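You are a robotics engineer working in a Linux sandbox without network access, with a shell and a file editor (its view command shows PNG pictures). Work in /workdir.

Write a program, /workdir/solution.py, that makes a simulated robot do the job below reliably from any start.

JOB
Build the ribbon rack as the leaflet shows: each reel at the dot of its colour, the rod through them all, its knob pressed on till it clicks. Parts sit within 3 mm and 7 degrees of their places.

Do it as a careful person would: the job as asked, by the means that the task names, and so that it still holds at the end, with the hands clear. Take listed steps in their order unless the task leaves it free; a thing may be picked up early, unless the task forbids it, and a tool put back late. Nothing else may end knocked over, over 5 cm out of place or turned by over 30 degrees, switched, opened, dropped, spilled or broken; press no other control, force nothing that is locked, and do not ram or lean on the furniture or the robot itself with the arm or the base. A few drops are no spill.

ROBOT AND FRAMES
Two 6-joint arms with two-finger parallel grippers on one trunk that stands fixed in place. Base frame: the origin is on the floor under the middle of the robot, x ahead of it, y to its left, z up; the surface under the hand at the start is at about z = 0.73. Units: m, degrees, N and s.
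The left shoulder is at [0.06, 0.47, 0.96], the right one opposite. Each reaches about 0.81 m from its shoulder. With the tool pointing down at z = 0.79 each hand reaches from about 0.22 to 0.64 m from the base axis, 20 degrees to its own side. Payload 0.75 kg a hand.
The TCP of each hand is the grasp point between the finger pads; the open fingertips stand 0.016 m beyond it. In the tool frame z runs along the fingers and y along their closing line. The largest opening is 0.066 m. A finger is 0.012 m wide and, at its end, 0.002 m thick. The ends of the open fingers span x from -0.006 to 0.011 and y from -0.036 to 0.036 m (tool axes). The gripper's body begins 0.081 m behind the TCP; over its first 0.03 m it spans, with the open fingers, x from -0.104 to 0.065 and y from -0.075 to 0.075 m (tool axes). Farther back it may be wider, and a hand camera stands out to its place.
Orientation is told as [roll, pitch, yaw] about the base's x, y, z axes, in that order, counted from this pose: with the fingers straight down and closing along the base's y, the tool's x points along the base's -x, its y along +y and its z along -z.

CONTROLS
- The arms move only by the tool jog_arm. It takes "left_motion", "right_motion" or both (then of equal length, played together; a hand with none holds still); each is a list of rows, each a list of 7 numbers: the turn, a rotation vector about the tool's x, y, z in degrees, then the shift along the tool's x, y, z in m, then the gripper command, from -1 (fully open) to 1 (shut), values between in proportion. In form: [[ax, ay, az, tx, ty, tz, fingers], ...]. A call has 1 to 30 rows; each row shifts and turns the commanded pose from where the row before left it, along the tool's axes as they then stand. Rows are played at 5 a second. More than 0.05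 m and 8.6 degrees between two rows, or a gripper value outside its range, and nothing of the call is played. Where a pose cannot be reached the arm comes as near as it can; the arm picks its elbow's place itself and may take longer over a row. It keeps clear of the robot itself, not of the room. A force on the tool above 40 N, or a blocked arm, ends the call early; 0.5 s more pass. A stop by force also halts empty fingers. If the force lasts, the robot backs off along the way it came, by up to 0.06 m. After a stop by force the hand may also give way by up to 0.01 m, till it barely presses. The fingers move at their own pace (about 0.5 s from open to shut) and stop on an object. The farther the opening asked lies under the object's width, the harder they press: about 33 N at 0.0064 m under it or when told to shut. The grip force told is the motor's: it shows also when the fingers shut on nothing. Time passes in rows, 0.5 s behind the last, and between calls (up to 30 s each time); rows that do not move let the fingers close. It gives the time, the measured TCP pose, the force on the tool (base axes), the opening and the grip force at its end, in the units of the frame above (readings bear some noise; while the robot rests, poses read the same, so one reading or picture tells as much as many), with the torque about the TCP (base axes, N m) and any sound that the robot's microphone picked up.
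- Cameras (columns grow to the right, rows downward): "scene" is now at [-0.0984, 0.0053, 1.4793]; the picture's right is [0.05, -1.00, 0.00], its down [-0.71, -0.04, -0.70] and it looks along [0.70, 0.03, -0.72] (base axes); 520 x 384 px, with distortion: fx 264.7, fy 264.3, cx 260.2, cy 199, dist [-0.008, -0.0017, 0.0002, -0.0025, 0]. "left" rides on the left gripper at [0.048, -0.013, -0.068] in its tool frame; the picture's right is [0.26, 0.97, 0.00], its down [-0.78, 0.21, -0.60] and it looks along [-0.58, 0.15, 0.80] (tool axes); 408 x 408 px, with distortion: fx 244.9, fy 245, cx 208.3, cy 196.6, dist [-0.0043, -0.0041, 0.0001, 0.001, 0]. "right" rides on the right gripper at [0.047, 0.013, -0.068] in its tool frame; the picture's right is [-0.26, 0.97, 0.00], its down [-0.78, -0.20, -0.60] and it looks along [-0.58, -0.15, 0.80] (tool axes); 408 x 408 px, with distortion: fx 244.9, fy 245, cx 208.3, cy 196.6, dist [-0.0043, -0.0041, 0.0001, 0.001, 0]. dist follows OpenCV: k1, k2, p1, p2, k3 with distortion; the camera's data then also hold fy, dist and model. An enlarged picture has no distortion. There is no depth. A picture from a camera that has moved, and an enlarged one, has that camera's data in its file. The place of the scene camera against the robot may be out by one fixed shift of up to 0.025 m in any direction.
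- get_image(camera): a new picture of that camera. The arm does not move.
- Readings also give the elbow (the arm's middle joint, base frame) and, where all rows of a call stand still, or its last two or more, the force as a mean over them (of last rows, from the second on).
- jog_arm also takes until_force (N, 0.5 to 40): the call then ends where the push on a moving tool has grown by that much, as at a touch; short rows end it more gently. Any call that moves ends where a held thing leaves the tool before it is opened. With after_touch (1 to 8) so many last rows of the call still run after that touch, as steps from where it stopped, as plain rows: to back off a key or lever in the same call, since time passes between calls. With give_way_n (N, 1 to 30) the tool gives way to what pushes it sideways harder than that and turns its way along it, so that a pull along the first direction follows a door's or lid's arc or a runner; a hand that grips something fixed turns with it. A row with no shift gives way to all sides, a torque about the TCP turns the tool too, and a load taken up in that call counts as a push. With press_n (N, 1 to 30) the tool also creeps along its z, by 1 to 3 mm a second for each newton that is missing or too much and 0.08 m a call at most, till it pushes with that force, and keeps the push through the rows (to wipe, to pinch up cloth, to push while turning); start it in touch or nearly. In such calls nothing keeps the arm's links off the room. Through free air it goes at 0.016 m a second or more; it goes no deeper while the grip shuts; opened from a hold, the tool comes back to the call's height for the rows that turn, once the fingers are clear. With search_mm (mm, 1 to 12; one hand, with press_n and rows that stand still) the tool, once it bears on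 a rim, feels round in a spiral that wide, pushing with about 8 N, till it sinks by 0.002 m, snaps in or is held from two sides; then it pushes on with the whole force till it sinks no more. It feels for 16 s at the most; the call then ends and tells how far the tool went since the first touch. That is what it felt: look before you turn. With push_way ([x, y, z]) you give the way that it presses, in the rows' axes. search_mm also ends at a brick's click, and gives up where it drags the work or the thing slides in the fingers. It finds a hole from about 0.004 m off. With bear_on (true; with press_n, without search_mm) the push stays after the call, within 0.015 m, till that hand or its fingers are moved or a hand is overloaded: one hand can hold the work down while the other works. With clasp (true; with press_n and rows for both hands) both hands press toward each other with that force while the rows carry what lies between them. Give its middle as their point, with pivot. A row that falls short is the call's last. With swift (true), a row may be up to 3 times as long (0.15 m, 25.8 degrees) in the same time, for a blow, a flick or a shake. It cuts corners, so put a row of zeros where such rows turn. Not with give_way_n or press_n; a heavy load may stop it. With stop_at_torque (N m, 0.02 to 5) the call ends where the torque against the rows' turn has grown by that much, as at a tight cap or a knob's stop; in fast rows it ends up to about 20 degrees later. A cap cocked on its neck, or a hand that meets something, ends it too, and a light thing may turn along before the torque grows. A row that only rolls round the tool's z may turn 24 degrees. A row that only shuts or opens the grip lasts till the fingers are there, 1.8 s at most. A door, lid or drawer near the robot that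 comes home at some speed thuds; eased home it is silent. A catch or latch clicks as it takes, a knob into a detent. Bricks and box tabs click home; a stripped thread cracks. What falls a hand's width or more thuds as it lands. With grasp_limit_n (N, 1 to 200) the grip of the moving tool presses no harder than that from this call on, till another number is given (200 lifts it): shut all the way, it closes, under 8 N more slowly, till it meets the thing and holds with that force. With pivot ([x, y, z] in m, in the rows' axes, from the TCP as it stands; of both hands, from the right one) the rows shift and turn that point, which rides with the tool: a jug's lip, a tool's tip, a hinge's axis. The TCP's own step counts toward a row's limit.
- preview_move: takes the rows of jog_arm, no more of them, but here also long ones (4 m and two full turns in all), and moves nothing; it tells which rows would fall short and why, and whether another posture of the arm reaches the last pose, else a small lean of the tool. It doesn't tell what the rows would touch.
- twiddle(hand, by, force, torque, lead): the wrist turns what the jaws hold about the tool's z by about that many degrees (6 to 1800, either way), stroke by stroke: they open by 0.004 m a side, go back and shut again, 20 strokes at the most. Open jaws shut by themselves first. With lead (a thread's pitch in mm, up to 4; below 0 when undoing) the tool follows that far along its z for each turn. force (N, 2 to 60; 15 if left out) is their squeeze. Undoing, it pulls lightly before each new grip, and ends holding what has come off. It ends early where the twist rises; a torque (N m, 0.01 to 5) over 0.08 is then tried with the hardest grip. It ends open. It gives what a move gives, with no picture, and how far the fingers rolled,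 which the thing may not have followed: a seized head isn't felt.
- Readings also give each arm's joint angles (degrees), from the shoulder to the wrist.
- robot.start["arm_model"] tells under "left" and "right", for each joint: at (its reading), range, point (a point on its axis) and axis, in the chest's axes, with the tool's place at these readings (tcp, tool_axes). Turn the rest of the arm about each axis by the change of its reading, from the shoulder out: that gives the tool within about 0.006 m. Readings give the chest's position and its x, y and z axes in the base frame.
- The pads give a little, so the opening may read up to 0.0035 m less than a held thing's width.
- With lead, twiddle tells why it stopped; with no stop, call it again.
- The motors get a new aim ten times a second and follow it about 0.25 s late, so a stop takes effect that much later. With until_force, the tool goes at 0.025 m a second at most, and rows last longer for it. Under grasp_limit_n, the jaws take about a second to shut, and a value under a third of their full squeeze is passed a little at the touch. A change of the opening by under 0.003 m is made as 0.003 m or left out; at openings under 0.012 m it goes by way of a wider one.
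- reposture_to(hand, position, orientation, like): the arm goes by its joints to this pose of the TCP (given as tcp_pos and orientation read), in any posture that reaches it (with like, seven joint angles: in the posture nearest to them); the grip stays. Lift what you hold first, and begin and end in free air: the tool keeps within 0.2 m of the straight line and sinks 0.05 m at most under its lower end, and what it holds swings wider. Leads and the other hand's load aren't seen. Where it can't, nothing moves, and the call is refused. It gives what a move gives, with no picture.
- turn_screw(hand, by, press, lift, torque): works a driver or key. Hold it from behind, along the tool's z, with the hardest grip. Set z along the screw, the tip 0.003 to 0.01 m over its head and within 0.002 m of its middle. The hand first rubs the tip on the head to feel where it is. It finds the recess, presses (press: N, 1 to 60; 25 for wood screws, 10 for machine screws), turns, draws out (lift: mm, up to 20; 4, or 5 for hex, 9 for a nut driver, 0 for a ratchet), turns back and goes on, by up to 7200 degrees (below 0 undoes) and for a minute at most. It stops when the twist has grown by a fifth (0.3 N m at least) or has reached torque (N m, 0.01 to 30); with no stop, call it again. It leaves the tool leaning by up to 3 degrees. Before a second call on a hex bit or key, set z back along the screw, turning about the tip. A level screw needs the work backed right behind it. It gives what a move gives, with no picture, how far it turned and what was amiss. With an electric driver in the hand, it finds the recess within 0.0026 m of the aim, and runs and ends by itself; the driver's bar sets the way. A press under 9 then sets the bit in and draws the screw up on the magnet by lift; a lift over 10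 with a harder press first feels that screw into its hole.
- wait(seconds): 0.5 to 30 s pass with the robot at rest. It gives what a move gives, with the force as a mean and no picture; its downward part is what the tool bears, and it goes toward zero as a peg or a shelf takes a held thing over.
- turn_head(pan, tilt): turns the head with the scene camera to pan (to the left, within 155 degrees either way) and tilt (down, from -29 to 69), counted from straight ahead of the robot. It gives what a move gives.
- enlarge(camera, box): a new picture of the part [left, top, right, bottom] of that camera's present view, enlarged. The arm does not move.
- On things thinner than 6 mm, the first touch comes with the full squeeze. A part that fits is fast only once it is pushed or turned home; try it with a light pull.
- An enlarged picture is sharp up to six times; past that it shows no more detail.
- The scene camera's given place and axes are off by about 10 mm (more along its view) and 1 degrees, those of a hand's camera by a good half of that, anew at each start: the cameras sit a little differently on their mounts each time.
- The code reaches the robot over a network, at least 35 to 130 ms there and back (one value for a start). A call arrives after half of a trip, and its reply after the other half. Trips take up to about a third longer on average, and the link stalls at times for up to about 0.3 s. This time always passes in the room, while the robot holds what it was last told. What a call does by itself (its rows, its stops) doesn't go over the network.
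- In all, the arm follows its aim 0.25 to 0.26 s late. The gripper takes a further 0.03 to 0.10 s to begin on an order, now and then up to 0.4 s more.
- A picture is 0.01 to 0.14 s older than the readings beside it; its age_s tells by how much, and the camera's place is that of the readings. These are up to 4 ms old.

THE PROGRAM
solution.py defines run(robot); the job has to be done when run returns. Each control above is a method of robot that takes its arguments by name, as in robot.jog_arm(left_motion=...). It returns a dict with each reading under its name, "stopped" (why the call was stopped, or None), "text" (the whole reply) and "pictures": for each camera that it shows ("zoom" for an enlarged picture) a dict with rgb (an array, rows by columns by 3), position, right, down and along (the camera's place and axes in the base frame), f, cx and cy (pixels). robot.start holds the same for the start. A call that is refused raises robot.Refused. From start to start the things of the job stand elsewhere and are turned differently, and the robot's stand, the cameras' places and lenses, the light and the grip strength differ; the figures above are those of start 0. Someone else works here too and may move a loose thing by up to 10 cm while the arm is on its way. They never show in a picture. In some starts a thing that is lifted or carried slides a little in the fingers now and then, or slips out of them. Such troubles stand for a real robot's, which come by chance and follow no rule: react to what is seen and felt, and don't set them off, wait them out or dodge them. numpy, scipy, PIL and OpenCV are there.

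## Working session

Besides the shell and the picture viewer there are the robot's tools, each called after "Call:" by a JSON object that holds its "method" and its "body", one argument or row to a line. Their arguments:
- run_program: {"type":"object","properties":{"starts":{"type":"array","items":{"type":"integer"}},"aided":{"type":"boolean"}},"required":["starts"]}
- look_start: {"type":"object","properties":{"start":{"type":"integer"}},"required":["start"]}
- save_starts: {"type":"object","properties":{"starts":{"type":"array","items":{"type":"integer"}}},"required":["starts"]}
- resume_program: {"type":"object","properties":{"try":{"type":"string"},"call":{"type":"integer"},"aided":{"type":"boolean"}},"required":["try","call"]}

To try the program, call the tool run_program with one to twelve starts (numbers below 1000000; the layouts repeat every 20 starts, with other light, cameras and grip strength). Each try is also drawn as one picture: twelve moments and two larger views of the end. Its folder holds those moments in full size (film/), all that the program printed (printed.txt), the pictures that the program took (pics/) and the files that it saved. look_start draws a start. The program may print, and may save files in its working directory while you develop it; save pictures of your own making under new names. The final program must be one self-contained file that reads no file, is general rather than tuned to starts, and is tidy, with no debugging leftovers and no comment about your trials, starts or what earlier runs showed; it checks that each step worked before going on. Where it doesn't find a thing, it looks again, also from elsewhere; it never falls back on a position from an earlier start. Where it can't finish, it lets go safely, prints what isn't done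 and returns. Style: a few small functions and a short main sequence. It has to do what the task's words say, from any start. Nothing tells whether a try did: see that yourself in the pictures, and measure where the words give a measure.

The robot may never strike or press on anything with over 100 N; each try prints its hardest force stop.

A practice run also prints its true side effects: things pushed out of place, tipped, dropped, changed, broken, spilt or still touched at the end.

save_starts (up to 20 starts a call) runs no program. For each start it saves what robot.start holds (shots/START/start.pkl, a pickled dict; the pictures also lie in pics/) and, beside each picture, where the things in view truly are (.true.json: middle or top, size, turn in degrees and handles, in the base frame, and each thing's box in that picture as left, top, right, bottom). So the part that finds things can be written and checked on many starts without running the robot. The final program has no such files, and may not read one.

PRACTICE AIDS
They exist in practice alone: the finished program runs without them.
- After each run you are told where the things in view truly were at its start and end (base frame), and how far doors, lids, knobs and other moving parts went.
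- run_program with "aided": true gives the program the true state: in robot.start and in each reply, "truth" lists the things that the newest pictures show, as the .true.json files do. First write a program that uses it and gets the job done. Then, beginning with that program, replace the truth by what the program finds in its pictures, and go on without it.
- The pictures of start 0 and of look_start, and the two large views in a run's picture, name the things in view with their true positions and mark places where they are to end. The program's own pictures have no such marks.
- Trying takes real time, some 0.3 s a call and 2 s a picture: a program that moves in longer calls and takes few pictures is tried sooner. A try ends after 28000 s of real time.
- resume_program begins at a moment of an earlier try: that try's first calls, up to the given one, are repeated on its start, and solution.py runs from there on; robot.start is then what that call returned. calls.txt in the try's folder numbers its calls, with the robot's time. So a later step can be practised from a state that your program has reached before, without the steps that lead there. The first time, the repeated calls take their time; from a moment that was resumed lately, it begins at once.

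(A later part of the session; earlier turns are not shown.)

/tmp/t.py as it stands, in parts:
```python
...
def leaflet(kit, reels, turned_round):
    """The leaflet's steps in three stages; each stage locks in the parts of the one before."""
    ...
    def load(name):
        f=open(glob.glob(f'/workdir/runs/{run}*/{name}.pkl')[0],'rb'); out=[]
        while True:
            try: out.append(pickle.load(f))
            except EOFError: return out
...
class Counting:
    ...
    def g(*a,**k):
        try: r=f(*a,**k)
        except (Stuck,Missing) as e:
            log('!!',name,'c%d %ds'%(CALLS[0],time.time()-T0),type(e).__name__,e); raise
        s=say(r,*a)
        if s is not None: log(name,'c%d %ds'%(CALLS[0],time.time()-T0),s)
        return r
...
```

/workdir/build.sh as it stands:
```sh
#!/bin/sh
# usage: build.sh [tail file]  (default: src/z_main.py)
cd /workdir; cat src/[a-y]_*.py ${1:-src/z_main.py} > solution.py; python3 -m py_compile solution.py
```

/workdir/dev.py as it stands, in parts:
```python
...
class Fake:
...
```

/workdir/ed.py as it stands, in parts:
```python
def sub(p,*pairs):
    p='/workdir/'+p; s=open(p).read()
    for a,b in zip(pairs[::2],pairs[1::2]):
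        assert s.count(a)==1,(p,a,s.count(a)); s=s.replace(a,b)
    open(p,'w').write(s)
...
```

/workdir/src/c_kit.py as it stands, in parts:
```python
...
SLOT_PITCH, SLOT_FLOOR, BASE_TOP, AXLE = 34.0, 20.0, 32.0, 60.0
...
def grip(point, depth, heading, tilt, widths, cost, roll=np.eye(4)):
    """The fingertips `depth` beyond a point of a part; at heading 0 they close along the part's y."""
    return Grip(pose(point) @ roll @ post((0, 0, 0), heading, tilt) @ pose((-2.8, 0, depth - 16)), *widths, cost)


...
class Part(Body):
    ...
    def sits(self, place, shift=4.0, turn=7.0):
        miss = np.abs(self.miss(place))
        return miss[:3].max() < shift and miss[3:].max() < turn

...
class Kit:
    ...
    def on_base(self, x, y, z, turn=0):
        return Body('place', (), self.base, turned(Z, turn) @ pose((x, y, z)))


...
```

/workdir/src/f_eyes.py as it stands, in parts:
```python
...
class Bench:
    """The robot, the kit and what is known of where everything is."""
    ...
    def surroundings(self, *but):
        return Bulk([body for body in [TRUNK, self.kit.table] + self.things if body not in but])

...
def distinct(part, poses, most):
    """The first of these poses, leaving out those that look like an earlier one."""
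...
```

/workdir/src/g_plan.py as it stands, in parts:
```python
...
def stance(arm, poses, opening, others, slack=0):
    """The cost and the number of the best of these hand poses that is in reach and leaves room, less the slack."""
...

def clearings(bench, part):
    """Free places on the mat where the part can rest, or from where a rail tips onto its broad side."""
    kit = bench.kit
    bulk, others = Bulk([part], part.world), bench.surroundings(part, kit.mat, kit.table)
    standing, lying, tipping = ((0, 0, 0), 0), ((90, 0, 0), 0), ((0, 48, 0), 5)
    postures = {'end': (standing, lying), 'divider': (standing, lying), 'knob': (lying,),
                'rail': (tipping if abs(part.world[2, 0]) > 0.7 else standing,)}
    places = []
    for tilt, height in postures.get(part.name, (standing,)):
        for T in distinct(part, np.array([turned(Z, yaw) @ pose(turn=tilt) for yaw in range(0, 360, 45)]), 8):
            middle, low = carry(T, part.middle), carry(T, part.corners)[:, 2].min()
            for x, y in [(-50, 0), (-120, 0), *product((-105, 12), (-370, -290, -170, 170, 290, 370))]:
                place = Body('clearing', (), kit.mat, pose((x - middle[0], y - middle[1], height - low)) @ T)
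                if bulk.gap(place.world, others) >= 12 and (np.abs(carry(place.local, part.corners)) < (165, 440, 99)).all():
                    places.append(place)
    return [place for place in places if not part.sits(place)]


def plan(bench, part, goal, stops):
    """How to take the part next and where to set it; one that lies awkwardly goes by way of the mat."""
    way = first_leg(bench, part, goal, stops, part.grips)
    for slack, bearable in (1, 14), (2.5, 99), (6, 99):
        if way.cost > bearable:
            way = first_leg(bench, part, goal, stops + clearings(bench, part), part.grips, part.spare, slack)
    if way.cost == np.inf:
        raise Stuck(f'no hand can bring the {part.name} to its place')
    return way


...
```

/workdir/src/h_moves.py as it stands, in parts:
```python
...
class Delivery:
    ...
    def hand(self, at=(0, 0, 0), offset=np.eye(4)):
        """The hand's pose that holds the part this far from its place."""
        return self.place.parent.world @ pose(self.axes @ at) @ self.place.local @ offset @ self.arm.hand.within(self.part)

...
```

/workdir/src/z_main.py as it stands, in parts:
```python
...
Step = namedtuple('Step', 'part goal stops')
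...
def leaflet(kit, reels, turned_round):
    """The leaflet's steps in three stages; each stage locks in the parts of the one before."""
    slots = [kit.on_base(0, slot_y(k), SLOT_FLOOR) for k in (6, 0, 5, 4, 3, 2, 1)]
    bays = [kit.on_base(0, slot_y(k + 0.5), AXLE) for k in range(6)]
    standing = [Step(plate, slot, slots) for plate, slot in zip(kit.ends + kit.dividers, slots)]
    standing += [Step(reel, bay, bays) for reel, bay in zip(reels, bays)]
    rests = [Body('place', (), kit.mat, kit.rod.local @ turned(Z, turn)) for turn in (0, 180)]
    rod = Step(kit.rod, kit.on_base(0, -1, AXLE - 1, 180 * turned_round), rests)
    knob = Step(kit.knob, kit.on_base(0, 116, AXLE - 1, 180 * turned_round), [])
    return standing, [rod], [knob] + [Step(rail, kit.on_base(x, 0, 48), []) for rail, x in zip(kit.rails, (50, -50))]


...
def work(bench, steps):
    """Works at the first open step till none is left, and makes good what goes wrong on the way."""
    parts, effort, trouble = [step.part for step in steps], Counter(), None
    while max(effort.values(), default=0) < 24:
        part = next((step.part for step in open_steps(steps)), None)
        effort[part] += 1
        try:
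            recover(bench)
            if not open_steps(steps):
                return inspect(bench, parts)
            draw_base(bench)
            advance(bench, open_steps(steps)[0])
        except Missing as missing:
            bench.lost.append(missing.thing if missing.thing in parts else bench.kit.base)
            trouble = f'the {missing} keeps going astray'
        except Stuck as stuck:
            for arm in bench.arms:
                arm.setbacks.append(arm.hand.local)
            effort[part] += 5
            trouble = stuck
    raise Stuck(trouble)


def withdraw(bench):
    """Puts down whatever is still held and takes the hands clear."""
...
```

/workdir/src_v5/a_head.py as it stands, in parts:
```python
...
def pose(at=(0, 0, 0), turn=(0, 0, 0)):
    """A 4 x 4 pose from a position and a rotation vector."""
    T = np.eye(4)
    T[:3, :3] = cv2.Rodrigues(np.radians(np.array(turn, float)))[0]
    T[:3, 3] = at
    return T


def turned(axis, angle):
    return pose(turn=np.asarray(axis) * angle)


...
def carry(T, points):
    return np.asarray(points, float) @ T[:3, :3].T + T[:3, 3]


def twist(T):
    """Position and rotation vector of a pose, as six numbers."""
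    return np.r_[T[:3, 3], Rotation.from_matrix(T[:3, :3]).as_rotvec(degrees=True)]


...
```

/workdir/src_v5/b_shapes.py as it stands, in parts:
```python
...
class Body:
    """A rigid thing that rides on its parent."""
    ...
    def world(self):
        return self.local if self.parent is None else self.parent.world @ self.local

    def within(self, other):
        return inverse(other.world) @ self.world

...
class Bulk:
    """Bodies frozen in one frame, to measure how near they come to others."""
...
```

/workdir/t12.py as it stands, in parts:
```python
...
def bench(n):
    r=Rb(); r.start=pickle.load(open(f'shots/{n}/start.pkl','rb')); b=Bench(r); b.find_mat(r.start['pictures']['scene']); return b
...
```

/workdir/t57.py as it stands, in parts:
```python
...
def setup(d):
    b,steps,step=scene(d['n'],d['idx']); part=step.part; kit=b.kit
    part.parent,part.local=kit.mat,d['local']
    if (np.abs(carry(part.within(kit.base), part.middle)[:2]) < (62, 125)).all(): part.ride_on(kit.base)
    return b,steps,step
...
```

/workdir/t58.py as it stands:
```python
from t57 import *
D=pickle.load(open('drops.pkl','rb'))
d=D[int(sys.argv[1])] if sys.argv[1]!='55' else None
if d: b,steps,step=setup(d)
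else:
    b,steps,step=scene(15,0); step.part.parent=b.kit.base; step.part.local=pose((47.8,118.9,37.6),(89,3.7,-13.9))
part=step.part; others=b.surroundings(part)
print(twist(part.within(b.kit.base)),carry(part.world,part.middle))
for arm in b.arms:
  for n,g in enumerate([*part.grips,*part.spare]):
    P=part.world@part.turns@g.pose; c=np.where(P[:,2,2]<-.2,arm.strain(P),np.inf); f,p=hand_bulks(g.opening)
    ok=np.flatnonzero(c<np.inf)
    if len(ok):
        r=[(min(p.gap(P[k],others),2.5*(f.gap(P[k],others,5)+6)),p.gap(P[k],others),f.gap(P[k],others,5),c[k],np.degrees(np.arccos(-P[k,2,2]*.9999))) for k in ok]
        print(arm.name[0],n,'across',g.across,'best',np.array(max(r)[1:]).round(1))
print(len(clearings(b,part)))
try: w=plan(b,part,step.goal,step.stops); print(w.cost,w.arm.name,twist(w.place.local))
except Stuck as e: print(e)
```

```bash
cd /workdir && cat t56.py | head -60; cat dev.py | head -80; cat src/d_vision.py
```

```text
"""crude physics: parts dropped over the rack -> drops.pkl"""
from dev import *
from multiprocessing import Pool
mats=pickle.load(open('mats.pkl','rb'))
def scene(n,idx):
    b=Bench(Fake(n)); kit=b.kit; kit.mat.local=mats[n][0]; kit.base.local=pose((56,8*np.sign(mats[n][1][1,3]),0))
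    rev=n in (1,3,19); reels=[kit.reels[k] for k in (4,0,5,2,3,1)]
    steps=sum(leaflet(kit,reels[::-1] if rev else reels,rev),[])
    for s in steps[:idx]: s.part.parent,s.part.local=kit.base,s.goal.local
    kit.knob.clicked=idx>14
    return b,steps,steps[idx]
def one(seed):
    rng=np.random.default_rng(seed); n=int(rng.integers(20)); idx=int(rng.choice([0,1,2,3,4,5,6,0,2,4,7,8,9,10,11,12,7,10,13,14,15,16]))
    b,steps,step=scene(n,idx); part=step.part; kit=b.kit
    bulk,others=Bulk([part],part.world),b.surroundings(part)
    keep=np.linalg.norm(others.cloud-step.goal.world[:3,3],axis=1)<260; others.cloud=others.cloud[keep]
    share=rng.choice([0,0,rng.uniform(0,.7)]); G=step.goal.world.copy()
    if idx==13: G=G@pose((0,-rng.uniform(0,250),0))
    if idx==14: G=G@pose((0,30,0))
    G[:2,3]+=share*(part.world[:2,3]-G[:2,3])+rng.normal(size=2)*(14,8)
    T=raised(G,75)@pose(part.middle,rng.normal(size=3)*(25,10,12) if part.size<150 else rng.normal(size=3)*(4,20,4))@pose(-part.middle)
    while bulk.gap(T,others,6)>1: T=raised(T,-max(.7,bulk.gap(T,others,6)*.9))
    e=lambda T:carry(T,part.middle)[2]+4*max(0,-bulk.gap(T,others,1))
    E=e(T); good=np.zeros(6)
    for k in range(2200):
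        sc=2.0*(1-k/2400)*rng.choice([1,.4,.15]); d=rng.normal(size=6)*sc*np.r_[.7,.7,1,np.full(3,100/part.size)]*(rng.random(6)<.6)+good*(k%2)
        c=carry(T,part.middle); N=pose(c+d[:3],d[3:])@pose(-c)@T; En=e(N)+.08*np.linalg.norm(d[:2])
        if En<E: T,E,good=N,e(N),.7*good+.5*d
        else: good*=.93
    return dict(seed=seed,n=n,idx=idx,local=inverse(kit.mat.world)@T)
if __name__=='__main__':
    with Pool(2) as p: D=p.map(one,range(int(sys.argv[1])),1)
    pickle.dump(D,open('drops.pkl','wb'))
import sys,pickle,glob,os
for f in sorted(glob.glob('/workdir/src/[a-z]_*.py')): exec(compile(open(f).read(),f,'exec'))
from stitch import stitch
DBG=[]
def campose(p):
    T=np.eye(4); R=np.c_[p['right'],p['down'],p['along']]; u,_,v=np.linalg.svd(R); T[:3,:3]=u@v; T[:3,3]=np.array(p['position'])*1000; return T
def overlay(m,sc=1,found=True):
    im=cv2.resize(m.view.rgb.astype(np.uint8),None,fx=sc,fy=sc,interpolation=cv2.INTER_CUBIC)
    px=m.view.project(m.in_camera())
    ok=(m.weight>0.1)&(np.abs(m.misses())<1.2) if hasattr(m,'found') else np.ones(len(px),bool)
    for p,g in zip(px,ok):
        cv2.circle(im,tuple(np.round(((p+0.5)*sc-0.5)*16).astype(int)),14,(0,255,0) if g else (255,0,255),-1,cv2.LINE_AA,4)
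    return im
def save(name,ims,cols=2):
    h=max(i.shape[0] for i in ims); w=max(i.shape[1] for i in ims); rows=(len(ims)+cols-1)//cols
    M=np.zeros((h*rows,w*cols,3),np.uint8)
    for k,i in enumerate(ims): M[(k//cols)*h:(k//cols)*h+i.shape[0],(k%cols)*w:(k%cols)*w+i.shape[1]]=i
    cv2.imwrite(name,M[...,::-1])
np.set_printoptions(precision=2,suppress=True,linewidth=170)
def plot(series,w=520,h=170,title=''):
    """series: list of (x,y,colour,line)"""
    im=np.full((h,w,3),255,np.uint8)
    xs=np.concatenate([np.asarray(s[0],float) for s in series]); ys=np.concatenate([np.asarray(s[1],float) for s in series])
    x0,x1,y0,y1=np.nanmin(xs),np.nanmax(xs),np.nanmin(ys),np.nanmax(ys)
    P=lambda x,y:(int(45+(x-x0)/(x1-x0+1e-9)*(w-55)),int(h-18-(y-y0)/(y1-y0+1e-9)*(h-28)))
    if y0<0<y1: cv2.line(im,P(x0,0),P(x1,0),(200,200,200))
    if x0<0<x1: cv2.line(im,P(0,y0),P(0,y1),(200,200,200))
    for x,y,c,l in series:
        p=[P(a,b) for a,b in zip(x,y) if np.isfinite(b)]
        if l: cv2.polylines(im,[np.array(p)],False,c,1,cv2.LINE_AA)
        else:
            for q in p: cv2.circle(im,q,2,c,-1)
    for t,q in (('%.2f'%y1,(0,12)),('%.2f'%y0,(0,h-18)),('%.1f'%x0,(45,h-3)),('%.1f'%x1,(w-45,h-3)),(title,(w//2,12))): cv2.putText(im,t,q,0,0.38,(0,0,0))
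    cv2.rectangle(im,(0,0),(w-1,h-1),(180,180,180)); return im
import json,re
def loadpic(f):
    j=json.load(open(f[:-4]+'.json')); j['rgb']=cv2.imread(f)[...,::-1].copy(); return j
class Fake:
    def __init__(s,n=0): s.start=pickle.load(open('/workdir/shots/%d/start.pkl'%n,'rb'))
    def enlarge(s,camera,box):
        p=s.start['pictures'][camera]; v=View(p,None); k=408/(box[2]-box[0])
        rgb=cv2.resize(v.rgb[box[1]:box[3],box[0]:box[2]],(408,408),interpolation=cv2.INTER_CUBIC).clip(0,255)
        return dict(pictures=dict(zoom=dict(rgb=rgb,f=v.f*k,cx=(p['cx']-box[0]+0.5)*k-0.5,cy=(p['cy']-box[1]+0.5)*k-0.5)))
    def wait(s,**k): return s.start
    def get_image(s,camera): return s.start
def every(b): return [b.kit.table]+b.kit.things+[x for a in b.arms for x in a.bodies+a.limbs]+[b.head]+[x for a in b.arms for x in (a.camera,a.grasp)]
OLD='unknown mat wood slot white brown steel black hole dot red pink yellow green blue purple'.split()
@cache
def states(run):
    f=open(glob.glob(f'/workdir/runs/{run}*/states.pkl')[0],'rb'); out={}
    while True:
        try: s=pickle.load(f); out[s['n']]=s
        except EOFError: return out
def replay(run,n,when='pre',b=None):
    s=states(run)[n]; b=b or Bench(Fake()); E=every(b); old=len(E)!=len(s['pre'])
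    if old: E.remove(b.kit.holders)
    else:
        b.lost=[E[k] for k in s['lost']]
        for a,e in zip(b.arms,s['errors']): a.errors=e.copy()
    for x,T,p,ps in zip(E,s[when],s['parent'],s['paints']):
        x.local=T.copy(); x.parent=E[p] if p>=0 else None
        if len(ps)==len(x.solids) and x.name!='knob':
            for so,q in zip(x.solids,ps): so.paint=PAINT_NAMES.index(OLD[q]) if old else q
    for a,h in zip(b.arms,s['held']): a.held=E[h] if h>=0 else None
    fs=sorted(glob.glob(glob.glob(f'/workdir/runs/{run}*')[0]+'/pics/*.png'),key=lambda f:int(re.findall(r'\d+',os.path.basename(f))[0]))
    first=[k for k,f in enumerate(fs[:8]) if 'left' in f and 'right' in fs[k+1] and 'scene' in fs[k+2]][0]
    cams={c.name:c for c in (b.head,b.left.camera,b.right.camera)}
    b.views=[View(loadpic(fs[first+s['pic']+k]),cams[c]) for k,c in enumerate(s['cams'])]
    return b,(b.left if s['arm']=='left' else b.right),{E[k]:v for k,v in s['free'].items()},s
# ---------------------------------------------------------------- fitting the shapes to pictures

class View:
    """One picture, freed of distortion, and the camera body that took it."""

    def __init__(self, picture, camera):
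        self.camera = camera
        self.f, self.centre = picture['f'], np.array([picture['cx'], picture['cy']])
        rgb = np.ascontiguousarray(picture['rgb'])
        if 'dist' in picture:
            lens = np.array([[self.f, 0, self.centre[0]], [0, picture['fy'], self.centre[1]], [0, 0, 1]])
            ideal = lens.copy()
            ideal[1, 1] = self.f
            maps = cv2.initUndistortRectifyMap(lens, np.array(picture['dist'], float), None, ideal,
                                               rgb.shape[1::-1], cv2.CV_32FC1)
            rgb = cv2.remap(rgb, *maps, cv2.INTER_CUBIC, borderMode=cv2.BORDER_REPLICATE)
        self.rgb = rgb.astype(np.float32)
        self.size = np.array(rgb.shape[1::-1])

    def project(self, points):
        """Pixels of points given in the camera's frame."""
        return self.f * points[..., :2] / np.maximum(points[..., 2:], 1e-3) + self.centre

    def inside(self, pixels, margin=2):
        return ((pixels > margin) & (pixels < self.size - 1 - margin)).all(-1)

    def colours(self, pixels):
        flat = pixels.reshape(len(pixels), -1, 2).astype(np.float32)
        found = cv2.remap(self.rgb, flat[..., 0], flat[..., 1], cv2.INTER_LINEAR, borderMode=cv2.BORDER_REPLICATE)
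        return found.reshape(pixels.shape[:-1] + (3,))

    def cast(self, bodies, pixels):
        return cast(bodies, self.camera.world, np.c_[(pixels - self.centre) / self.f, np.ones(len(pixels))])


class Camera(Body):
    """One of the robot's cameras; `carrier` is the pose that the readings give for what it rides on."""

    def __init__(self, robot, name, parent=None, carrier=np.eye(4)):
        picture = robot.get_image(camera=name)['pictures'][name]
        axes = Rotation.from_matrix(np.c_[picture['right'], picture['down'], picture['along']])
        given = pose(np.array(picture['position']) * 1000, axes.as_rotvec(degrees=True))
        super().__init__(name, (), parent, inverse(carrier) @ given)
        self.robot, self.given, self.first = robot, self.local, View(picture, self)

    def view(self):
        return View(self.robot.get_image(camera=self.name)['pictures'][self.name], self)

    def close_view(self, point, width):
        """An enlarged picture of about this width round a point of the world."""
        point = carry(inverse(self.world), point)
        size = int(np.clip(width * self.first.f / np.linalg.norm(point), 70, 380))
        left, top = (int(c) for c in np.clip(self.first.project(point) - size / 2, 0, self.first.size - size))
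        reply = self.robot.enlarge(camera=self.name, box=[left, top, left + size, top + size])
        return View(reply['pictures']['zoom'], self)


class Marks:
    """The points on the model's edges that a view should show, and where the picture has them."""

    def __init__(self, view, bodies, wanted, gap=4):
        self.view, self.bodies = view, bodies
        rows = np.vstack([self.candidates(n, body, gap) for n, body in enumerate(bodies) if body in wanted])
        owner, point, pixel, across, distance, line = (rows[:, 0].astype(int), rows[:, 1:4], rows[:, 4:6],
                                                      rows[:, 6:8], rows[:, 8], rows[:, 9] > 0)
        probes = pixel + across * np.array([0, -0.5, 0.5, -2.2, 2.2])[:, None, None]
        depth, paint, normal, _ = (a.reshape((5, len(rows)) + a.shape[1:])
                                   for a in view.cast(bodies, probes.reshape(-1, 2)))
        seen = (depth[:3].max(0) > distance - 0.6) & (depth[0] > distance - 0.6)
        steady = (paint[1] == paint[3]) & (paint[2] == paint[4]) & (paint[1:3] != UNKNOWN).all(0)
        crease = (paint[1] == paint[2]) & ((normal[1] * normal[2]).sum(1) < 0.8)
        shows = np.where(line, (paint == MAT).all(0), (paint[1] != paint[2]) | crease)
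        keep = seen & steady & shows
        self.owner, self.point, self.across, self.line = owner[keep], point[keep], across[keep], line[keep]
        self.sides = paint[1:3, keep]
        self.plain = ~self.line & (crease[keep] | np.isin(self.sides, (HOLE, DOT)).any(0))

    def candidates(self, number, body, gap):
        T = body.within(self.view.camera)
        sight = inverse(T)[:3, 3] - body.edges[:, :3]
        first, second = body.edges[:, 6:9], body.edges[:, 9:12]
        faces = (first * sight).sum(1) > 0, (second * sight).sum(1) > 0
        bend = (first * second).sum(1)
        edges = body.edges[(faces[0] != faces[1]) | (faces[0] & faces[1] & ((bend < 0.8) | (bend > 0.9999)))]
        at = carry(T, edges[:, :3])
        pixel = self.view.project(at)
        along = self.view.project(at + edges[:, 3:6] @ T[:3, :3].T * 0.1) - pixel
        across = unit(along[:, ::-1] * (1, -1))
        long_enough = np.linalg.norm(along, axis=1) * at[:, 2] / self.view.f > 0.025
        rows = np.c_[np.full(len(at), number), edges[:, :3], pixel, across, np.linalg.norm(at, axis=1),
                     (edges[:, 6:9] * edges[:, 9:12]).sum(1) > 0.9999]
        rows = rows[self.view.inside(pixel, 4) & (at[:, 2] > 15) & long_enough]
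        cell = np.floor(rows[:, 4:6] / (gap * (1 + rows[:, 9:10]))) @ (1, 4096)
        return rows[np.unique(cell * 64 + np.floor(np.abs(rows[:, 6]) * 3), return_index=True)[1]]

    def in_camera(self):
        frames = np.array([body.within(self.view.camera) for body in self.bodies])[self.owner]
        return np.einsum('nij,nj->ni', frames[:, :3, :3], self.point) + frames[:, :3, 3]

    def way(self):
        """The change of colour expected across each edge; brightness counts little, since shade alters it."""
        expected = PAINT_LOGS[self.sides[1]] - PAINT_LOGS[self.sides[0]]
        return unit(expected - 0.75 * expected.mean(1, keepdims=True))

    def search(self, reach):
        """Looks up to `reach` pixels to both sides of each point for an edge of the expected colours."""
        pixel = self.view.project(self.in_camera())
        steps = np.arange(-2 * reach - 6, 2 * reach + 7) / 2
        line = pixel[:, None] + steps[:, None] * self.across[:, None]
        along = self.across[:, None, ::-1] * (1, -1)
        rgb = sum(self.view.colours(line + k * along) for k in (-1.2, 0, 1.2)) / 3
        log = np.log(rgb + 25)
        before, after = (log[:, 1:-11] + log[:, 3:-9]) / 2, (log[:, 9:-3] + log[:, 11:-1]) / 2
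        way, change = self.way(), after - before
        score = np.einsum('nsc,nc->ns', change, way)
        score -= 0.5 * np.linalg.norm(hue(change) - hue(way)[:, None] * score[..., None], axis=2)
        slope = np.abs(np.einsum('nsc,nc->ns', rgb[:, 7:-5] - rgb[:, 5:-7], unit(
            change[np.arange(len(score)), score.argmax(1)])))
        plain_slope = np.linalg.norm(rgb[:, 7:-5] - rgb[:, 5:-7], axis=2)
        browner = np.where(self.sides[1] == BROWN, 1, -1)[:, None] * (change @ (0.5, -1, 0.5))
        alike = np.isin(self.sides, (WOOD, BROWN)).all(0) & ~self.plain
        score = np.where(alike[:, None], 1.5 * browner + 0.25 * np.abs(change.mean(2)), score)
        ridge = (log[:, 6:-6] - np.maximum(before, after)).mean(2) * 6
        score = np.where(self.plain[:, None], np.linalg.norm(log[:, 8:-4] - log[:, 4:-8], axis=2) * 0.6, score)
        score = np.where(self.line[:, None], ridge, score)
        slope = np.where(self.plain[:, None], plain_slope, slope)
        slope = np.where(self.line[:, None], (2 * log[:, 6:-6] - before - after).mean(2), slope)
        steps = steps[6:-6]
        rows = np.arange(len(score))
        best = (score * (1 - 0.3 * (steps / reach) ** 2)).argmax(1)
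        strength = score[rows, best]
        close = np.abs(np.arange(len(steps)) - best[:, None]) <= 3
        peak = np.where(close, slope, -np.inf).argmax(1)
        inner = np.clip(peak, 1, len(steps) - 2)
        a, b, c = (slope[rows, inner + k] for k in (-1, 0, 1))
        shift = steps[inner] + 0.5 * np.clip((a - c) / np.minimum(2 * (a - 2 * b + c), -1e-6), -1, 1)
        self.found = pixel + shift[:, None] * self.across
        self.weight = np.clip((strength - 0.06) / 0.15, 0, 1) * (peak == inner)
        self.weight *= np.where(self.plain, 0.4 * (reach <= 4), 1) * self.view.inside(self.found)

    def misses(self):
        return ((self.view.project(self.in_camera()) - self.found) * self.across).sum(1)

    def slopes(self, free):
        """How each miss changes as each free body shifts and turns in its own frame."""
        at = self.in_camera()
        pull = np.c_[self.across, -(self.across * at[:, :2]).sum(1) / at[:, 2]] * self.view.f / at[:, 2:]
        blocks = []
        for body in free:
            T = body.within(self.view.camera)
            sign = np.array([b.rides_on(body) for b in self.bodies])[self.owner] * 1.0
            sign -= self.view.camera.rides_on(body)
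            blocks.append(sign[:, None] * np.c_[pull @ T[:3, :3],
                                                np.radians(np.cross(at - T[:3, 3], pull) @ T[:3, :3])])
        return np.hstack(blocks)


def sweep(view, bodies, wanted, body, locals_, width):
    """Puts the body at the one of these local poses where the picture's contrasts fit best; returns the score."""
    marks = Marks(view, bodies, wanted, max(5, width))
    use = ~marks.plain & ~marks.line
    if use.sum() < 8:
        return 0.0
    use = np.flatnonzero(use)[::use.sum() // 400 + 1]
    at, across, way = marks.in_camera()[use], marks.across[use], marks.way()[use]
    T = body.parent.within(view.camera) if body.parent else inverse(view.camera.world)
    moves = T @ locals_ @ inverse(T @ body.local)
    if view.camera.rides_on(body):
        moves = np.linalg.inv(moves)
    log = cv2.GaussianBlur(np.log(view.rgb + 25), (0, 0), width * 0.6)
    scores = []
    for chunk in np.array_split(moves, len(moves) // 500 + 1):
        pixel = view.project(at @ chunk[:, :3, :3].transpose(0, 2, 1) + chunk[:, None, :3, 3])
        after, before = (cv2.remap(log, (pixel + s * width * across).astype(np.float32), None, cv2.INTER_LINEAR)
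                         for s in (1, -1))
        scores.append((np.tanh(((after - before) * way).sum(2) / 0.35) * view.inside(pixel, width)).mean(1))
    scores = np.concatenate(scores)
    body.local = np.array(locals_[scores.argmax()])
    return scores.max()


def hue(log):
    return log - log.mean(-1, keepdims=True)


def unlikeness(difference):
    """The size of a difference of log colours: brightness counts least, and green against purple, which light hardly alters, most."""
    return np.linalg.norm(difference @ np.array([(0.2, 0.2, 0.2), (0.9, 0, -0.9), (1.1, -2.2, 1.1)]).T, axis=-1)


class Fit:
    """Moves the free bodies, each within its given spread, till the model's edges lie on the pictures'."""

    def __init__(self, views, bodies, free, wanted=None, reaches=(12, 7, 4, 3)):
        self.free = list(free)
        start = [body.local.copy() for body in free]
        firmness = 1 / np.maximum(np.concatenate(list(free.values())), 1e-3) ** 2
        for reach in reaches:
            self.marks = [Marks(view, bodies, wanted or bodies, 6 if reach > 4 else 4) for view in views]
            self.marks = [m for m in self.marks if len(m.owner)]
            for m in self.marks:
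                m.search(reach)
            for scale in np.array([0.6, 0.35, 0.2, 0.15]) * reach:
                matrix = np.diag(firmness)
                vector = firmness * np.concatenate([twist(inverse(s) @ b.local) for s, b in zip(start, free)])
                for m in self.marks:
                    miss, slopes = m.misses(), m.slopes(self.free)
                    weight = m.weight / (1 + (miss / scale) ** 2) ** 2 / max(1, scale) ** 2
                    matrix += slopes.T @ (slopes * weight[:, None])
                    vector += slopes.T @ (miss * weight)
                for body, step in zip(free, -np.linalg.solve(matrix, vector).reshape(-1, 6)):
                    body.local = body.local @ pose(step[:3], step[3:])
        self.covariance = np.linalg.inv(matrix)

    def agreement(self, *bodies, faint=False):
        """The share of these bodies' edge points, with or without the faint ones, that the pictures bear out, and their number."""
        good = total = 0
        for m in self.marks:
            mine = np.isin(m.owner, [n for n, b in enumerate(m.bodies) if b in bodies or not bodies]) & (faint | ~m.plain)
            good += (mine & (m.weight > 0.3 - 0.2 * m.plain) & (np.abs(m.misses()) < 1.2)).sum()
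            total += mine.sum()
        return good / max(total, 1), total

    def denies(self, body):
        """Whether the pictures should show the body, and don't."""
        share, total = self.agreement(body)
        return share * total < 0.4 * total - 5


class Sighting:
    """A picture's colours set against those that the model expects, kept as they were when it was taken."""

    def __init__(self, view, bodies):
        self.view, self.back = view, inverse(view.camera.world)
        log = np.log(cv2.GaussianBlur(view.rgb, (0, 0), 0.7)[::2, ::2] + 25)
        pixels = 2.0 * np.argwhere(np.ones(log.shape[:2]))[:, ::-1]
        depth, paint, normal, solid = (a.reshape(log.shape[:2] + a.shape[1:]) for a in view.cast(bodies, pixels))
        self.depth, self.solid = depth, solid
        tints = [np.median(log[paint == p] - PAINT_LOGS[p], 0) for p in (MAT, WOOD) if (paint == p).sum() > 200]
        untinted = log[:, :, None] - hue(np.mean(tints or [np.zeros(3)], 0))
        self.unlike = np.min([unlikeness(untinted - np.log((np.exp(PAINT_LOGS) - 25) * light + 25))
                              for light in (0.45, 0.7, 1.1)], 0)
        usual = np.minimum(np.take_along_axis(self.unlike, paint[..., None], 2), 0.55)
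        faces, face = np.unique(solid * 4096 + (normal @ (900, 130, 20)).round().astype(int), return_inverse=True)
        face = face.reshape(solid.shape)
        typical = np.stack([median(log[..., c], face, np.arange(len(faces))) for c in range(3)], -1)[face]
        foreign = np.minimum(np.minimum(usual, self.unlike[..., [BLACK]]), unlikeness(log - typical)[..., None] + 0.05)
        border = cv2.morphologyEx(paint.astype(np.uint8), cv2.MORPH_GRADIENT, np.ones((3, 3)))
        known = (paint > DOT) & (paint != BLACK) & (border == 0)
        self.evidence = np.clip((foreign - self.unlike) / 0.15, 0, 1) + np.clip((usual - self.unlike) / 0.4, -0.5, 0)
        self.evidence *= known[..., None]

    def support(self, skin, poses):
        """How well the picture bears out a part, given by points of its skin, at each of these poses."""
        T = (self.back @ poses).astype(np.float32)
        turns = T[:, :3, :3].transpose(0, 2, 1)
        at = skin[:, :3] @ turns + T[:, None, :3, 3]
        distance = np.linalg.norm(at, axis=2)
        facing = np.maximum(0, -(skin[:, 3:6] @ turns * at).sum(2) / distance)
        pixel = self.view.project(at)
        column, row = np.moveaxis(np.clip(pixel / 2 + 0.5, 0, self.view.size // 2 - 1).astype(int), 2, 0)
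        shows = self.view.inside(pixel) & (distance < self.depth[row, column] + 3)
        return (facing * shows * self.evidence[row, column, skin[:, 6].astype(int)]).mean(1) * 4

    def hints(self, skin, turns):
        """Poses with these turns that put some point of the skin on a likely pixel, resting on what is behind it."""
        likely = np.maximum(self.evidence[..., np.unique(skin[:, 6]).astype(int)].max(2), 0) * (self.depth < 1500)
        likely = (cv2.blur(likely, (3, 3)) ** 3 * likely).ravel() + 1e-9
        row, column = np.divmod(RANDOM.choice(len(likely), len(turns), p=likely / likely.sum()), self.depth.shape[1])
        eye = inverse(self.back)[:3, 3]
        rays = unit(np.c_[(2 * np.c_[column, row] - self.view.centre) / self.view.f, np.ones(len(row))]) @ self.back[:3, :3]
        points = skin[:200, :3] @ turns[:, :3, :3].transpose(0, 2, 1)
        chosen = points[np.arange(len(turns)), RANDOM.integers(200, size=len(turns))]
        height = chosen[:, 2] - points[..., 2].min(1)
        reach = np.minimum(self.depth[row, column], 1500) - height / np.maximum(-rays[:, 2], 0.2)
        poses = turns.copy()
        poses[:, :3, 3] = eye + rays * reach[:, None] - chosen
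        return poses
```

```bash
cd /workdir && ./build.sh && export OMP_NUM_THREADS=1 && time python3 t58.py 55; time python3 t58.py 46
```

```text
[ 47.8 118.9  37.6  89.    3.7 -13.9] [571.09  46.11 777.17]
l 55 across 54 best [12.   4.3  4.6 23.9]
l 56 across 54 best [12.   4.3  3.9 23.9]
l 63 across 11 best [12.   5.   1.2 28.9]
l 74 across 11 best [12.   5.   1.2 28.9]
14
no hand can bring the end to its place
[ 14.01 141.77  10.83 -90.02 -40.01  35.86] [481.86 136.29 749.85]
l 7 across 22 best [12.   4.5  0.7  6.3]
l 8 across 22 best [12.   4.8  1.1 25.1]
l 9 across 22 best [12.   4.3  1.8 40.5]
l 10 across 22 best [ 7.4  0.9  2.3 45.3]
l 11 across 22 best [-8.6  3.6  1.3 64.1]
l 12 across 22 best [-14.8  -4.1   3.1  78.2]
11
no hand can bring the knob to its place
real	0m9.008s
user	0m6.641s
sys	0m2.297s

real	0m8.021s
user	0m5.603s
sys	0m2.366s
```

```bash
cd /workdir && cat ed.py && rm -rf src_v6 && cp -r src src_v6 && python3 - <<'E'
import re
p='src/g_plan.py'; s=open(p).read()
a=s.index('def clearings('); b=s.index('def plan(')
s=s[:a]+'''def room_map(bench, part):
    """For each millimetre of the mat and a rim round it, the distance to the nearest other thing or to that rim's edge."""
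    free = np.pad(np.ones((348, 898), np.uint8), 1)
    for thing in set(bench.things) - {part, bench.kit.mat}:
        for solid in thing.solids:
            pixels = carry(thing.within(bench.kit.mat), solid.corners)[:, 1::-1] + (450, 175)
            cv2.fillConvexPoly(free, cv2.convexHull(pixels.astype(np.int32)), 0)
    return cv2.distanceTransform(free, cv2.DIST_L2, 3)


def clearings(bench, part):
    """The roomiest spots in each field of the mat where the part can rest, or from where a rail tips onto its broad side."""
    standing, lying, tipping = ((0, 0, 0), 0), ((90, 0, 0), 0), ((0, 48, 0), 5)
    postures = {'end': (standing, lying), 'divider': (standing, lying), 'knob': (lying,),
                'rail': (tipping if abs(part.world[2, 0]) > 0.7 else standing,)}
    room, cloud, places = room_map(bench, part), Bulk([part], part.world).cloud, []
    fields = [np.array([*product(range(x, x + 101, 10), range(y, y + 71, 10))]) for x in (-140, -40) for y in range(-395, 390, 120)]
    for tilt, height in postures.get(part.name, (standing,)):
        for T in distinct(part, np.array([turned(Z, yaw) @ pose(turn=tilt) for yaw in range(0, 360, 45)]), 8):
            T = pose(-carry(T, part.middle) * (1, 1, 0) + (height - carry(T, cloud)[:, 2].min()) * Z) @ T
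            for spots in fields:
                pixels = np.clip(spots[:, None] + carry(T, cloud)[:, :2] + (175, 450), 0, (349, 899)).astype(int)
                gaps = room[pixels[..., 0], pixels[..., 1]].min(1)
                if gaps.max() >= 10:
                    places.append(Body('clearing', (), bench.kit.mat, pose((*spots[gaps.argmax()], 0)) @ T))
    return [place for place in places if not part.sits(place)]


'''+s[b:]
open(p,'w').write(s)
p='src/z_main.py'; s=open(p).read()
old=s[s.index("    rests = [Body('place', (), kit.mat, kit.rod.local"):s.index("    return standing, [rod]")]
new='''    rod, knob = (Step(part, kit.on_base(0, y, AXLE - 1, 180 * turned_round),
                      [Body('place', (), kit.mat, part.local @ turned(Z, turn)) for turn in (0, 180)])
                 for part, y in ((kit.rod, -1), (kit.knob, 116)))
'''
s=s.replace(old,new); open(p,'w').write(s)
E
./build.sh; export OMP_NUM_THREADS=1; time python3 t58.py 55 | tail -2; time python3 t58.py 46 | tail -2
```

```text
def sub(p,*pairs):
    p='/workdir/'+p; s=open(p).read()
    for a,b in zip(pairs[::2],pairs[1::2]):
        assert s.count(a)==1,(p,a,s.count(a)); s=s.replace(a,b)
    open(p,'w').write(s)
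def swap(p,start,end,new):
    p='/workdir/'+p; s=open(p).read(); i=s.index(start); j=s.index(end,i+1) if end else len(s)
    open(p,'w').write(s[:i]+new+s[j:])
61
21.816397906297055 left [-100.    182.      3.05   90.      0.      0.  ]
14
no hand can bring the knob to its place
real	0m9.787s
user	0m7.546s
sys	0m1.948s

real	0m10.240s
user	0m7.218s
sys	0m2.935s
```

```bash
cd /workdir && python3 - <<'E'
from ed import *
sub('src/g_plan.py',"fields = [np.array([*product(range(x, x + 101, 10), range(y, y + 71, 10))]) for x in (-140, -40) for y in range(-395, 390, 120)]",
"fields = [np.mgrid[x:x + 100:10, y:y + 100:10].reshape(2, -1).T for x in (-135, -35) for y in range(-395, 395, 100)]")
E
cat > t59.py <<'E'
from t57 import *
D=pickle.load(open('drops.pkl','rb'))
b,steps,step=setup(D[int(sys.argv[1])]); part=step.part; others=b.surroundings(part)
print(twist(b.kit.mat.local))
G=[*part.grips,*part.spare]
for pl in [part,step.goal]+step.stops+clearings(b,part):
    print(pl.name,twist(pl.within(b.kit.mat)).round(0),[(a.name[0],n,round(c)) for a in b.arms for n,g in enumerate(G) for c in [stance(a,pl.world@part.turns@g.pose,g.opening,others)[0]] if c<np.inf])
E
OMP_NUM_THREADS=1 python3 t59.py 46 | sed "s/'//g; s/, /,/g" | cut -c1-260
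```

```text
[412.59 -13.83 739.    -0.     0.     0.28]
knob [ 70. 150.  11. -90. -40.  36.] [(l,7,1),(l,8,1),(l,9,1),(l,10,1)]
place [ 56. 124.  59.   0.   0.   0.] [(l,0,0),(l,1,1),(l,2,1),(l,3,1),(l,4,1),(l,5,1),(l,6,1),(l,13,3),(l,14,2)]
place [-124.  211.   11.    0.    0.    0.] [(l,0,3),(l,1,3),(l,2,3),(l,3,3),(l,4,4),(l,11,1),(l,12,1),(l,13,1)]
place [-124.  211.   11.    0.    0.  180.] [(l,0,2),(l,1,2),(l,2,2),(l,3,3),(l,4,4),(l,11,3),(l,12,3),(l,13,1),(r,4,7)]
clearing [-125. -395.   11.   90.   -0.    0.] [(r,0,1),(r,1,1),(r,2,0),(r,3,0),(r,4,0),(r,5,0),(r,6,0),(r,14,1),(r,15,2)]
clearing [-135. -205.   11.   90.   -0.    0.] [(r,5,0),(r,6,0),(r,14,0),(r,15,1)]
clearing [ -55. -165.   11.   90.   -0.    0.] [(r,5,0),(r,6,0),(r,14,0),(r,15,0)]
clearing [-45. -25.  11.  90.  -0.   0.] [(l,5,1),(l,6,1),(l,14,2),(r,5,1),(r,6,1),(r,14,1),(r,15,1)]
clearing [-45.   5.  11.  90.  -0.   0.] [(l,5,1),(l,6,1),(l,14,1),(l,15,2),(r,5,1),(r,6,1),(r,14,1),(r,15,1)]
clearing [-55. 155.  11.  90.  -0.   0.] [(l,5,0),(l,6,0),(l,14,0),(l,15,0),(r,5,3)]
clearing [-115.  275.   11.   90.   -0.    0.] [(l,5,0),(l,6,0),(l,14,0),(l,15,1)]
clearing [-115.  345.   11.   90.   -0.    0.] [(l,1,1),(l,2,1),(l,3,1),(l,4,0),(l,5,0),(l,6,0),(l,14,1),(l,15,2)]
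clearing [   5. -395.   11.   90.   -0.    0.] [(r,0,2),(r,1,1),(r,2,0),(r,3,0),(r,4,0),(r,5,0),(r,6,0),(r,14,0),(r,15,1)]
clearing [   5. -205.   11.   90.   -0.    0.] [(r,5,0),(r,6,0),(r,14,0),(r,15,0)]
clearing [ -15. -175.   11.   90.   -0.    0.] [(r,5,0),(r,6,0),(r,14,0),(r,15,0)]
clearing [-35. -35.  11.  90.  -0.   0.] [(l,5,1),(l,6,1),(l,14,2),(r,5,1),(r,6,1),(r,14,1),(r,15,1)]
clearing [-35.   5.  11.  90.  -0.   0.] [(l,5,1),(l,6,1),(l,14,1),(l,15,2),(r,5,1),(r,6,1),(r,14,1),(r,15,2)]
clearing [ 25. 185.  11.  90.  -0.   0.] [(l,5,0),(l,6,0),(l,14,0),(l,15,0)]
clearing [ 25. 265.  11.  90.  -0.   0.] [(l,5,0),(l,6,0),(l,14,0),(l,15,0)]
clearing [ 25. 345.  11.  90.  -0.   0.] [(l,1,1),(l,2,0),(l,3,0),(l,4,0),(l,5,0),(l,6,0),(l,14,0),(l,15,0)]
```

```bash
cd /workdir && cp src_v6/z_main.py src/z_main.py && python3 - <<'E'
from ed import *
sub('src/g_plan.py',"""    postures = {'end': (standing, lying), 'divider': (standing, lying), 'knob': (lying,),
""","""    postures = {'end': (standing, lying), 'divider': (standing, lying),
                'knob': (standing if part.world[2, 1] < -0.7 else lying,),
""")
E
export OMP_NUM_THREADS=1; cp t57.out t57.old; (timeout 570 python3 t57.py > t57.out; wc -l t57.out; grep XXXX t57.out); grep -c XXXX t57.old
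```

```text
100 t57.out
26 n17 #7 reel at [119 -83  10] up [-0.1  1  -0.2]: XXXX38s
64 n10 #15 rail at [84 -5  5] up [0.3 0  0.9]: XXXX8s
86 n19 #10 reel at [115  31  11] up [-0.2  1  -0.2]: XXXX22s
87 n12 #9 reel at [ 95 -14  12] up [-0 -1  0]: XXXX32s
98 n6 #15 rail at [123  -3  -4] up [-0.2 -0   1 ]: XXXX7s
7
```

```bash
cd /workdir && export OMP_NUM_THREADS=1; cat t57.out | cut -d: -f2 | awk '{printf "%s;", $0} NR%4==0{print ""}' | cut -c1-220 | head -26; timeout 500 python3 t53.py | cut -c1-200
```

```text
 3l a54>b | 0s; 6l a54>b | 1s; 8r a44>m | 3r a6>b | 8s; 9r a44>m | 3r a6>b | 7s;
 9l a12>b | 3s; 6r a54>b | 1s; 4r a54>b | 1s; 3l a54>b | 1s;
 3l a6>b | 0s; 6l a22>b | 0s; 7l a12>b | 9s; 9l a44>m | 3l a6>b | 9s;
 12r a44>m | 3r a6>b | 8s; 3l a22>b | 0s; 7l a22>b | 3s; 3l a54>b | 0s;
 10l a54>m | 4l a54>b | 13s; 2r a22>b | 0s; 24l a54>m | 12l a44>m | 3l a6>b | 18s; 20r a44>m | 9r a44>m | 3r a6>b | 24s;
 4r a6>b | 0s; 6l a54>b | 1s; 11r a44>m | 5l a6>b | 8s; 4l a54>b | 0s;
 4l a6>b | 0s; 10r a44>m | 4l a6>b | 8s; XXXX38s; 5l a54>b | 0s;
 3r a22>b | 0s; 14r a44>m | 4r a6>b | 8s; 10r a44>m | 3r a6>b | 9s; 3l a22>b | 0s;
 12l a44>m | 3l a6>b | 20s; 10r a44>m | 3l a6>b | 10s; 3l a6>b | 0s; 3l a6>b | 0s;
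 4r a6>b | 0s; 4r a54>b | 0s; 3r a54>b | 1s; 4l a54>b | 1s;
 3r a54>b | 1s; 7r a12>b | 0s; 5l a54>b | 1s; 3l a54>b | 1s;
 12r a44>m | 4l a6>b | 8s; 4r a54>b | 1s; 9l a22>m | 3l a22>b | 12s; 3r a54>b | 1s;
 11l a44>m | 3l a6>b | 10s; 3l a6>b | 0s; 6l a54>b | 1s; 10l a12>b | 3s;
 4l a54>b | 0s; 10r a44>m | 3l a6>b | 7s; 11r a44>m | 3r a6>b | 16s; 3l a22>b | 0s;
 6l a54>b | 8s; 3l a54>b | 0s; 3r a6>b | 0s; 10l a54>b | 1s;
 12r a44>m | 4r a6>b | 7s; 10l a44>m | 3l a6>b | 9s; 4l a54>b | 1s; 4l a54>b | 1s;
 XXXX8s; 14r a44>m | 4r a6>b | 7s; 6r a12>b | 0s; 7r a6>b | 0s;
 5r a54>b | 1s; 5l a54>b | 1s; 8l a44>m | 3l a6>b | 9s; 13r a44>m | 4l a6>b | 8s;
 3l a22>b | 0s; 3r a54>b | 1s; 7r a22>b | 4s; 20r a54>m | 10r a44>m | 4r a6>b | 16s;
 13l a54>b | 4r a54>b | 1s; 3l a54>b | 0s; 9r a44>m | 3r a6>b | 8s; 13l a12>b | 5s;
 3r a54>b | 1s; 22r a54>m | 10r a44>m | 4r a6>b | 16s; 5r a12>b | 0s; 8r a44>m | 3r a6>b | 8s;
 4r a54>b | 1s; 3l a6>b | 0s; XXXX22s; XXXX32s;
 11r a44>m | 3r a6>b | 8s; 0s; 4l a6>b | 0s; 3r a6>b | 0s;
 4l a54>b | 1s; 5l a12>b | 0s; 5r a6>b | 0s; 4r a54>b | 1s;
 3r a54>b | 1s; 4l a54>b | 1s; XXXX7s; 12l a24>m | 4l a54>b | 10s;
0 mat [475.  -1.   0.]:  endR11L5 endR6 divR11L5 divR11L5 divR7 divR6 divR5 reeL10R5 reeL6 reeL5 reeL4 reeL4 reeL3 rodR3 knoL4 raiL8 raiR5 18s
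1 mat [412. -11.   0.]:  endR8L4 endR5 divR8L4 divR5 divR5 divR5 divR4 reeL6 reeL5 reeL3 reeL3 reeL3 reeL3 rodR7mL3 knoL14mL8m(T15)R3(T16) raiL6 raiR4 30s
2 mat [410.  -9.   1.]:  endR8L3 endR5 divR8L3 divR5 divR5 divR5 divR4 reeL6 reeL4 reeL3 reeL3 reeL3 reeL2 rodR3 knoL5 raiL6 raiR4 16s
3 mat [ 466. -116.   -0.]:  endR7 endR5 divR5 divR4 divR4 divR4 divR4 reeL10R3 reeL12R4 reeL9R4 reeL10R4 reeL7 reeL6 rodR11mL5 knoL9mR4 raiR5 raiR4 24s
4 mat [401.  -9.  -0.]:  endR8L3 endR5 divR7L3 divR5 divR5 divR5 divR4 reeL6 reeL4 reeL3 reeL3 reeL3 reeL2 rodR3 knoL5 raiL6 raiR4(T19) 9s
5 mat [432. -21.   2.]:  endR9L3 endR5 divR9L3 divR5 divR5 divR4 divR4 reeL7R4 reeL5 reeL4 reeL3 reeL3 reeL3 rodR3 knoL5 raiR7 raiR4 10s
6 mat [430. -55.  -0.]:  endR9L4 endR5 divR5 divR5 divR4 divR4 divR4 reeL7R4 reeL7R4 reeL5 reeL4 reeL4 reeL3 rodR3 knoL5 raiR6 raiR4 11s
7 mat [414. -49.   0.]:  endR9L4 endR5 divR5 divR5 divR4 divR4 divR4 reeL7R3 reeL7 reeL4 reeL4 reeL3 reeL3 rodR3 knoL5 raiR5 raiR4 10s
8 mat [465.  -4.   0.]:  endR10L5 endR5 divR10L5 divR10L5 divR6 divR6 divR5 reeL8 reeL6 reeL5 reeL4 reeL4 reeL3 rodR3 knoL4 raiL7 raiR5 9s
9 mat [470.  63.   1.]:  endR10L5 endR5 divR10L5 divR10L5 divR11L5 divR11L5 divR7 reeL5 reeL4 reeL3 reeL3 reeL3 reeL2 rodR4 knoL4 raiL6 raiL4 7s
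10 mat [413. -14.   0.]:  endR8L4 endR5 divR8L4 divR5 divR5 divR5 divR4 reeL6 reeL5 reeL3 reeL3 reeL3 reeL3 rodR3 knoL5 raiL6 raiR4 8s
11 mat [ 464. -112.   -2.]:  endR8 endR5 divR5 divR4 divR4 divR4 divR4 reeL10R4 reeR6 reeL10R4 reeL9 reeL7 reeL5 rodR3 knoL5 raiR6 raiR4 10s
12 mat [414.  22.  -0.]:  endR8L4 endR4 divR8L4 divR8L4 divR6 divR5 divR5 reeL5 reeL4 reeL3 reeL3 reeL3 reeL2 rodR3 knoL5 raiL6 raiL4 7s
13 mat [475. -40.   1.]:  endR11L5 endR5 divR11L5 divR6 divR6 divR5 divR4 reeL10R5 reeL10R6 reeL6 reeL5 reeL4 reeL3 rodR3 knoL4 raiR7 raiR4 10s
14 mat [429. -49.   0.]:  endR9L4 endR5 divR5 divR5 divR5 divR4 divR4 reeL7R4 reeL7 reeL5 reeL4 reeL4 reeL3 rodR3 knoL5 raiR6 raiR4 10s
15 mat [470. -54.   0.]:  endR12L6 endR5 divR7 divR6 divR5 divR4 divR4 reeL9R5 reeL9R5 reeL7 reeL5 reeL5 reeL4 rodR3 knoL4 raiR7 raiR4 11s
16 mat [408. -50.   1.]:  endR8L4 endR5 divR5 divR5 divR4 divR4 divR4 reeL7R3 reeL6 reeL4 reeL4 reeL3 reeL3 rodR3 knoL5 raiR5 raiR4 10s
17 mat [442.  55.   1.]:  endR9L4 endR5 divR9L4 divR9L4 divR9L4 divR6 divR6 reeL4 reeL3 reeL3 reeL3 reeL3 reeL2 rodR3 knoL5 raiL6 raiL4 7s
18 mat [417.  -2.  -0.]:  endR8L3 endR5 divR8L3 divR6 divR5 divR5 divR4 reeL6 reeL4 reeL3 reeL3 reeL3 reeL2 rodR3 knoL5 raiL6 raiR4 5s
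19 mat [476.  57.   0.]:  endR10L5 endR5 divR11L5 divR11L5 divR11L5 divR12L6 divR7 reeL5 reeL5 reeL3 reeL3 reeL3 reeL3 rodL7mL3 knoL11mR4 raiL7 raiL5 8s
```

```bash
cd /workdir && export OMP_NUM_THREADS=1; cat > t60.py <<'E'
import sys
exec(open('/workdir/dev.py').read().replace('/workdir/src/','/workdir/'+sys.argv[1]+'/'))
mats=pickle.load(open('mats.pkl','rb'))
for n in (1,3,19):
    b=Bench(Fake(n)); kit=b.kit; kit.mat.local=mats[n][0]; kit.base.local=pose((56,8*np.sign(mats[n][1][1,3]),0))
    reels=[kit.reels[k] for k in (4,0,5,2,3,1)]
    steps=sum(leaflet(kit,reels[::-1],True),[])
    for s in steps[:14]: s.part.parent,s.part.local=kit.base,s.goal.local
    step=steps[14]; part=step.part; out=[]
    for _ in range(4):
        w=plan(b,part,step.goal,step.stops); out.append('%s%.1f t%d %s'%(w.arm.name[0],w.cost,np.degrees(np.arccos(-w.grip.pose[2,2])),w.place.local[:3,3].round()))
        part.parent,part.local=w.place.parent,w.place.local
        if part.sits(step.goal): break
    print(n,out)
E
python3 t60.py src_v6; python3 t60.py src
python3 - <<'E'
from ed import *
sub('src/g_plan.py',"""                if gaps.max() >= 10:
                    places.append(Body('clearing', (), bench.kit.mat, pose((*spots[gaps.argmax()], 0)) @ T))
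""","""                best = (np.minimum(gaps, 35) - np.linalg.norm(spots, axis=1) / 8).argmax()
                if gaps[best] >= 10:
                    places.append(Body('clearing', (), bench.kit.mat, pose((*spots[best], 0)) @ T))
""")
E
python3 t60.py src
```

```text
1 ['l14.1 t40 [-105.  370.   11.]', 'l8.3 t54 [-50.   0.  11.]', 'r3.1 t54 [  -0. -116.   59.]']
3 ['l10.5 t40 [-105.  170.   11.]', 'r3.6 t54 [  -0. -116.   59.]']
19 ['l10.9 t45 [-50.   0.  11.]', 'r4.9 t54 [  -0. -116.   59.]']
1 ['l14.0 t40 [ 25. 345.  11.]', 'l8.2 t54 [-35.   5.  11.]', 'r3.1 t54 [  -0. -116.   59.]']
3 ['l9.3 t45 [-55. 155.  11.]', 'r3.5 t45 [  -0. -116.   59.]']
19 ['l10.6 t45 [-45. -25.  11.]', 'r4.4 t45 [  -0. -116.   59.]']
1 ['l14.0 t40 [ 25. 345.  11.]', 'l8.1 t54 [-35.  -5.  11.]', 'r3.1 t54 [  -0. -116.   59.]']
3 ['l9.4 t45 [-45. 145.  11.]', 'r3.4 t45 [  -0. -116.   59.]']
19 ['l10.9 t45 [-45.  -5.  11.]', 'r4.9 t54 [  -0. -116.   59.]']
```

```bash
cd /workdir && python3 - <<'E'
from ed import *
sub('src/z_main.py',"""            trouble = f'the {missing} keeps going astray'
        except Stuck as stuck:
            for arm in bench.arms:
                arm.setbacks.append(arm.hand.local)
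            effort[part] += 5
            trouble = stuck
""","""            trouble = f'the {missing} keeps going astray'
        except Stuck as stuck:
            effort[part] += 5
            trouble = stuck
        else:
            continue
        if effort[part] > 5:
            for arm in bench.arms:
                arm.setbacks.append(arm.hand.local)
""")
E
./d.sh
```

```text
(no output)
```

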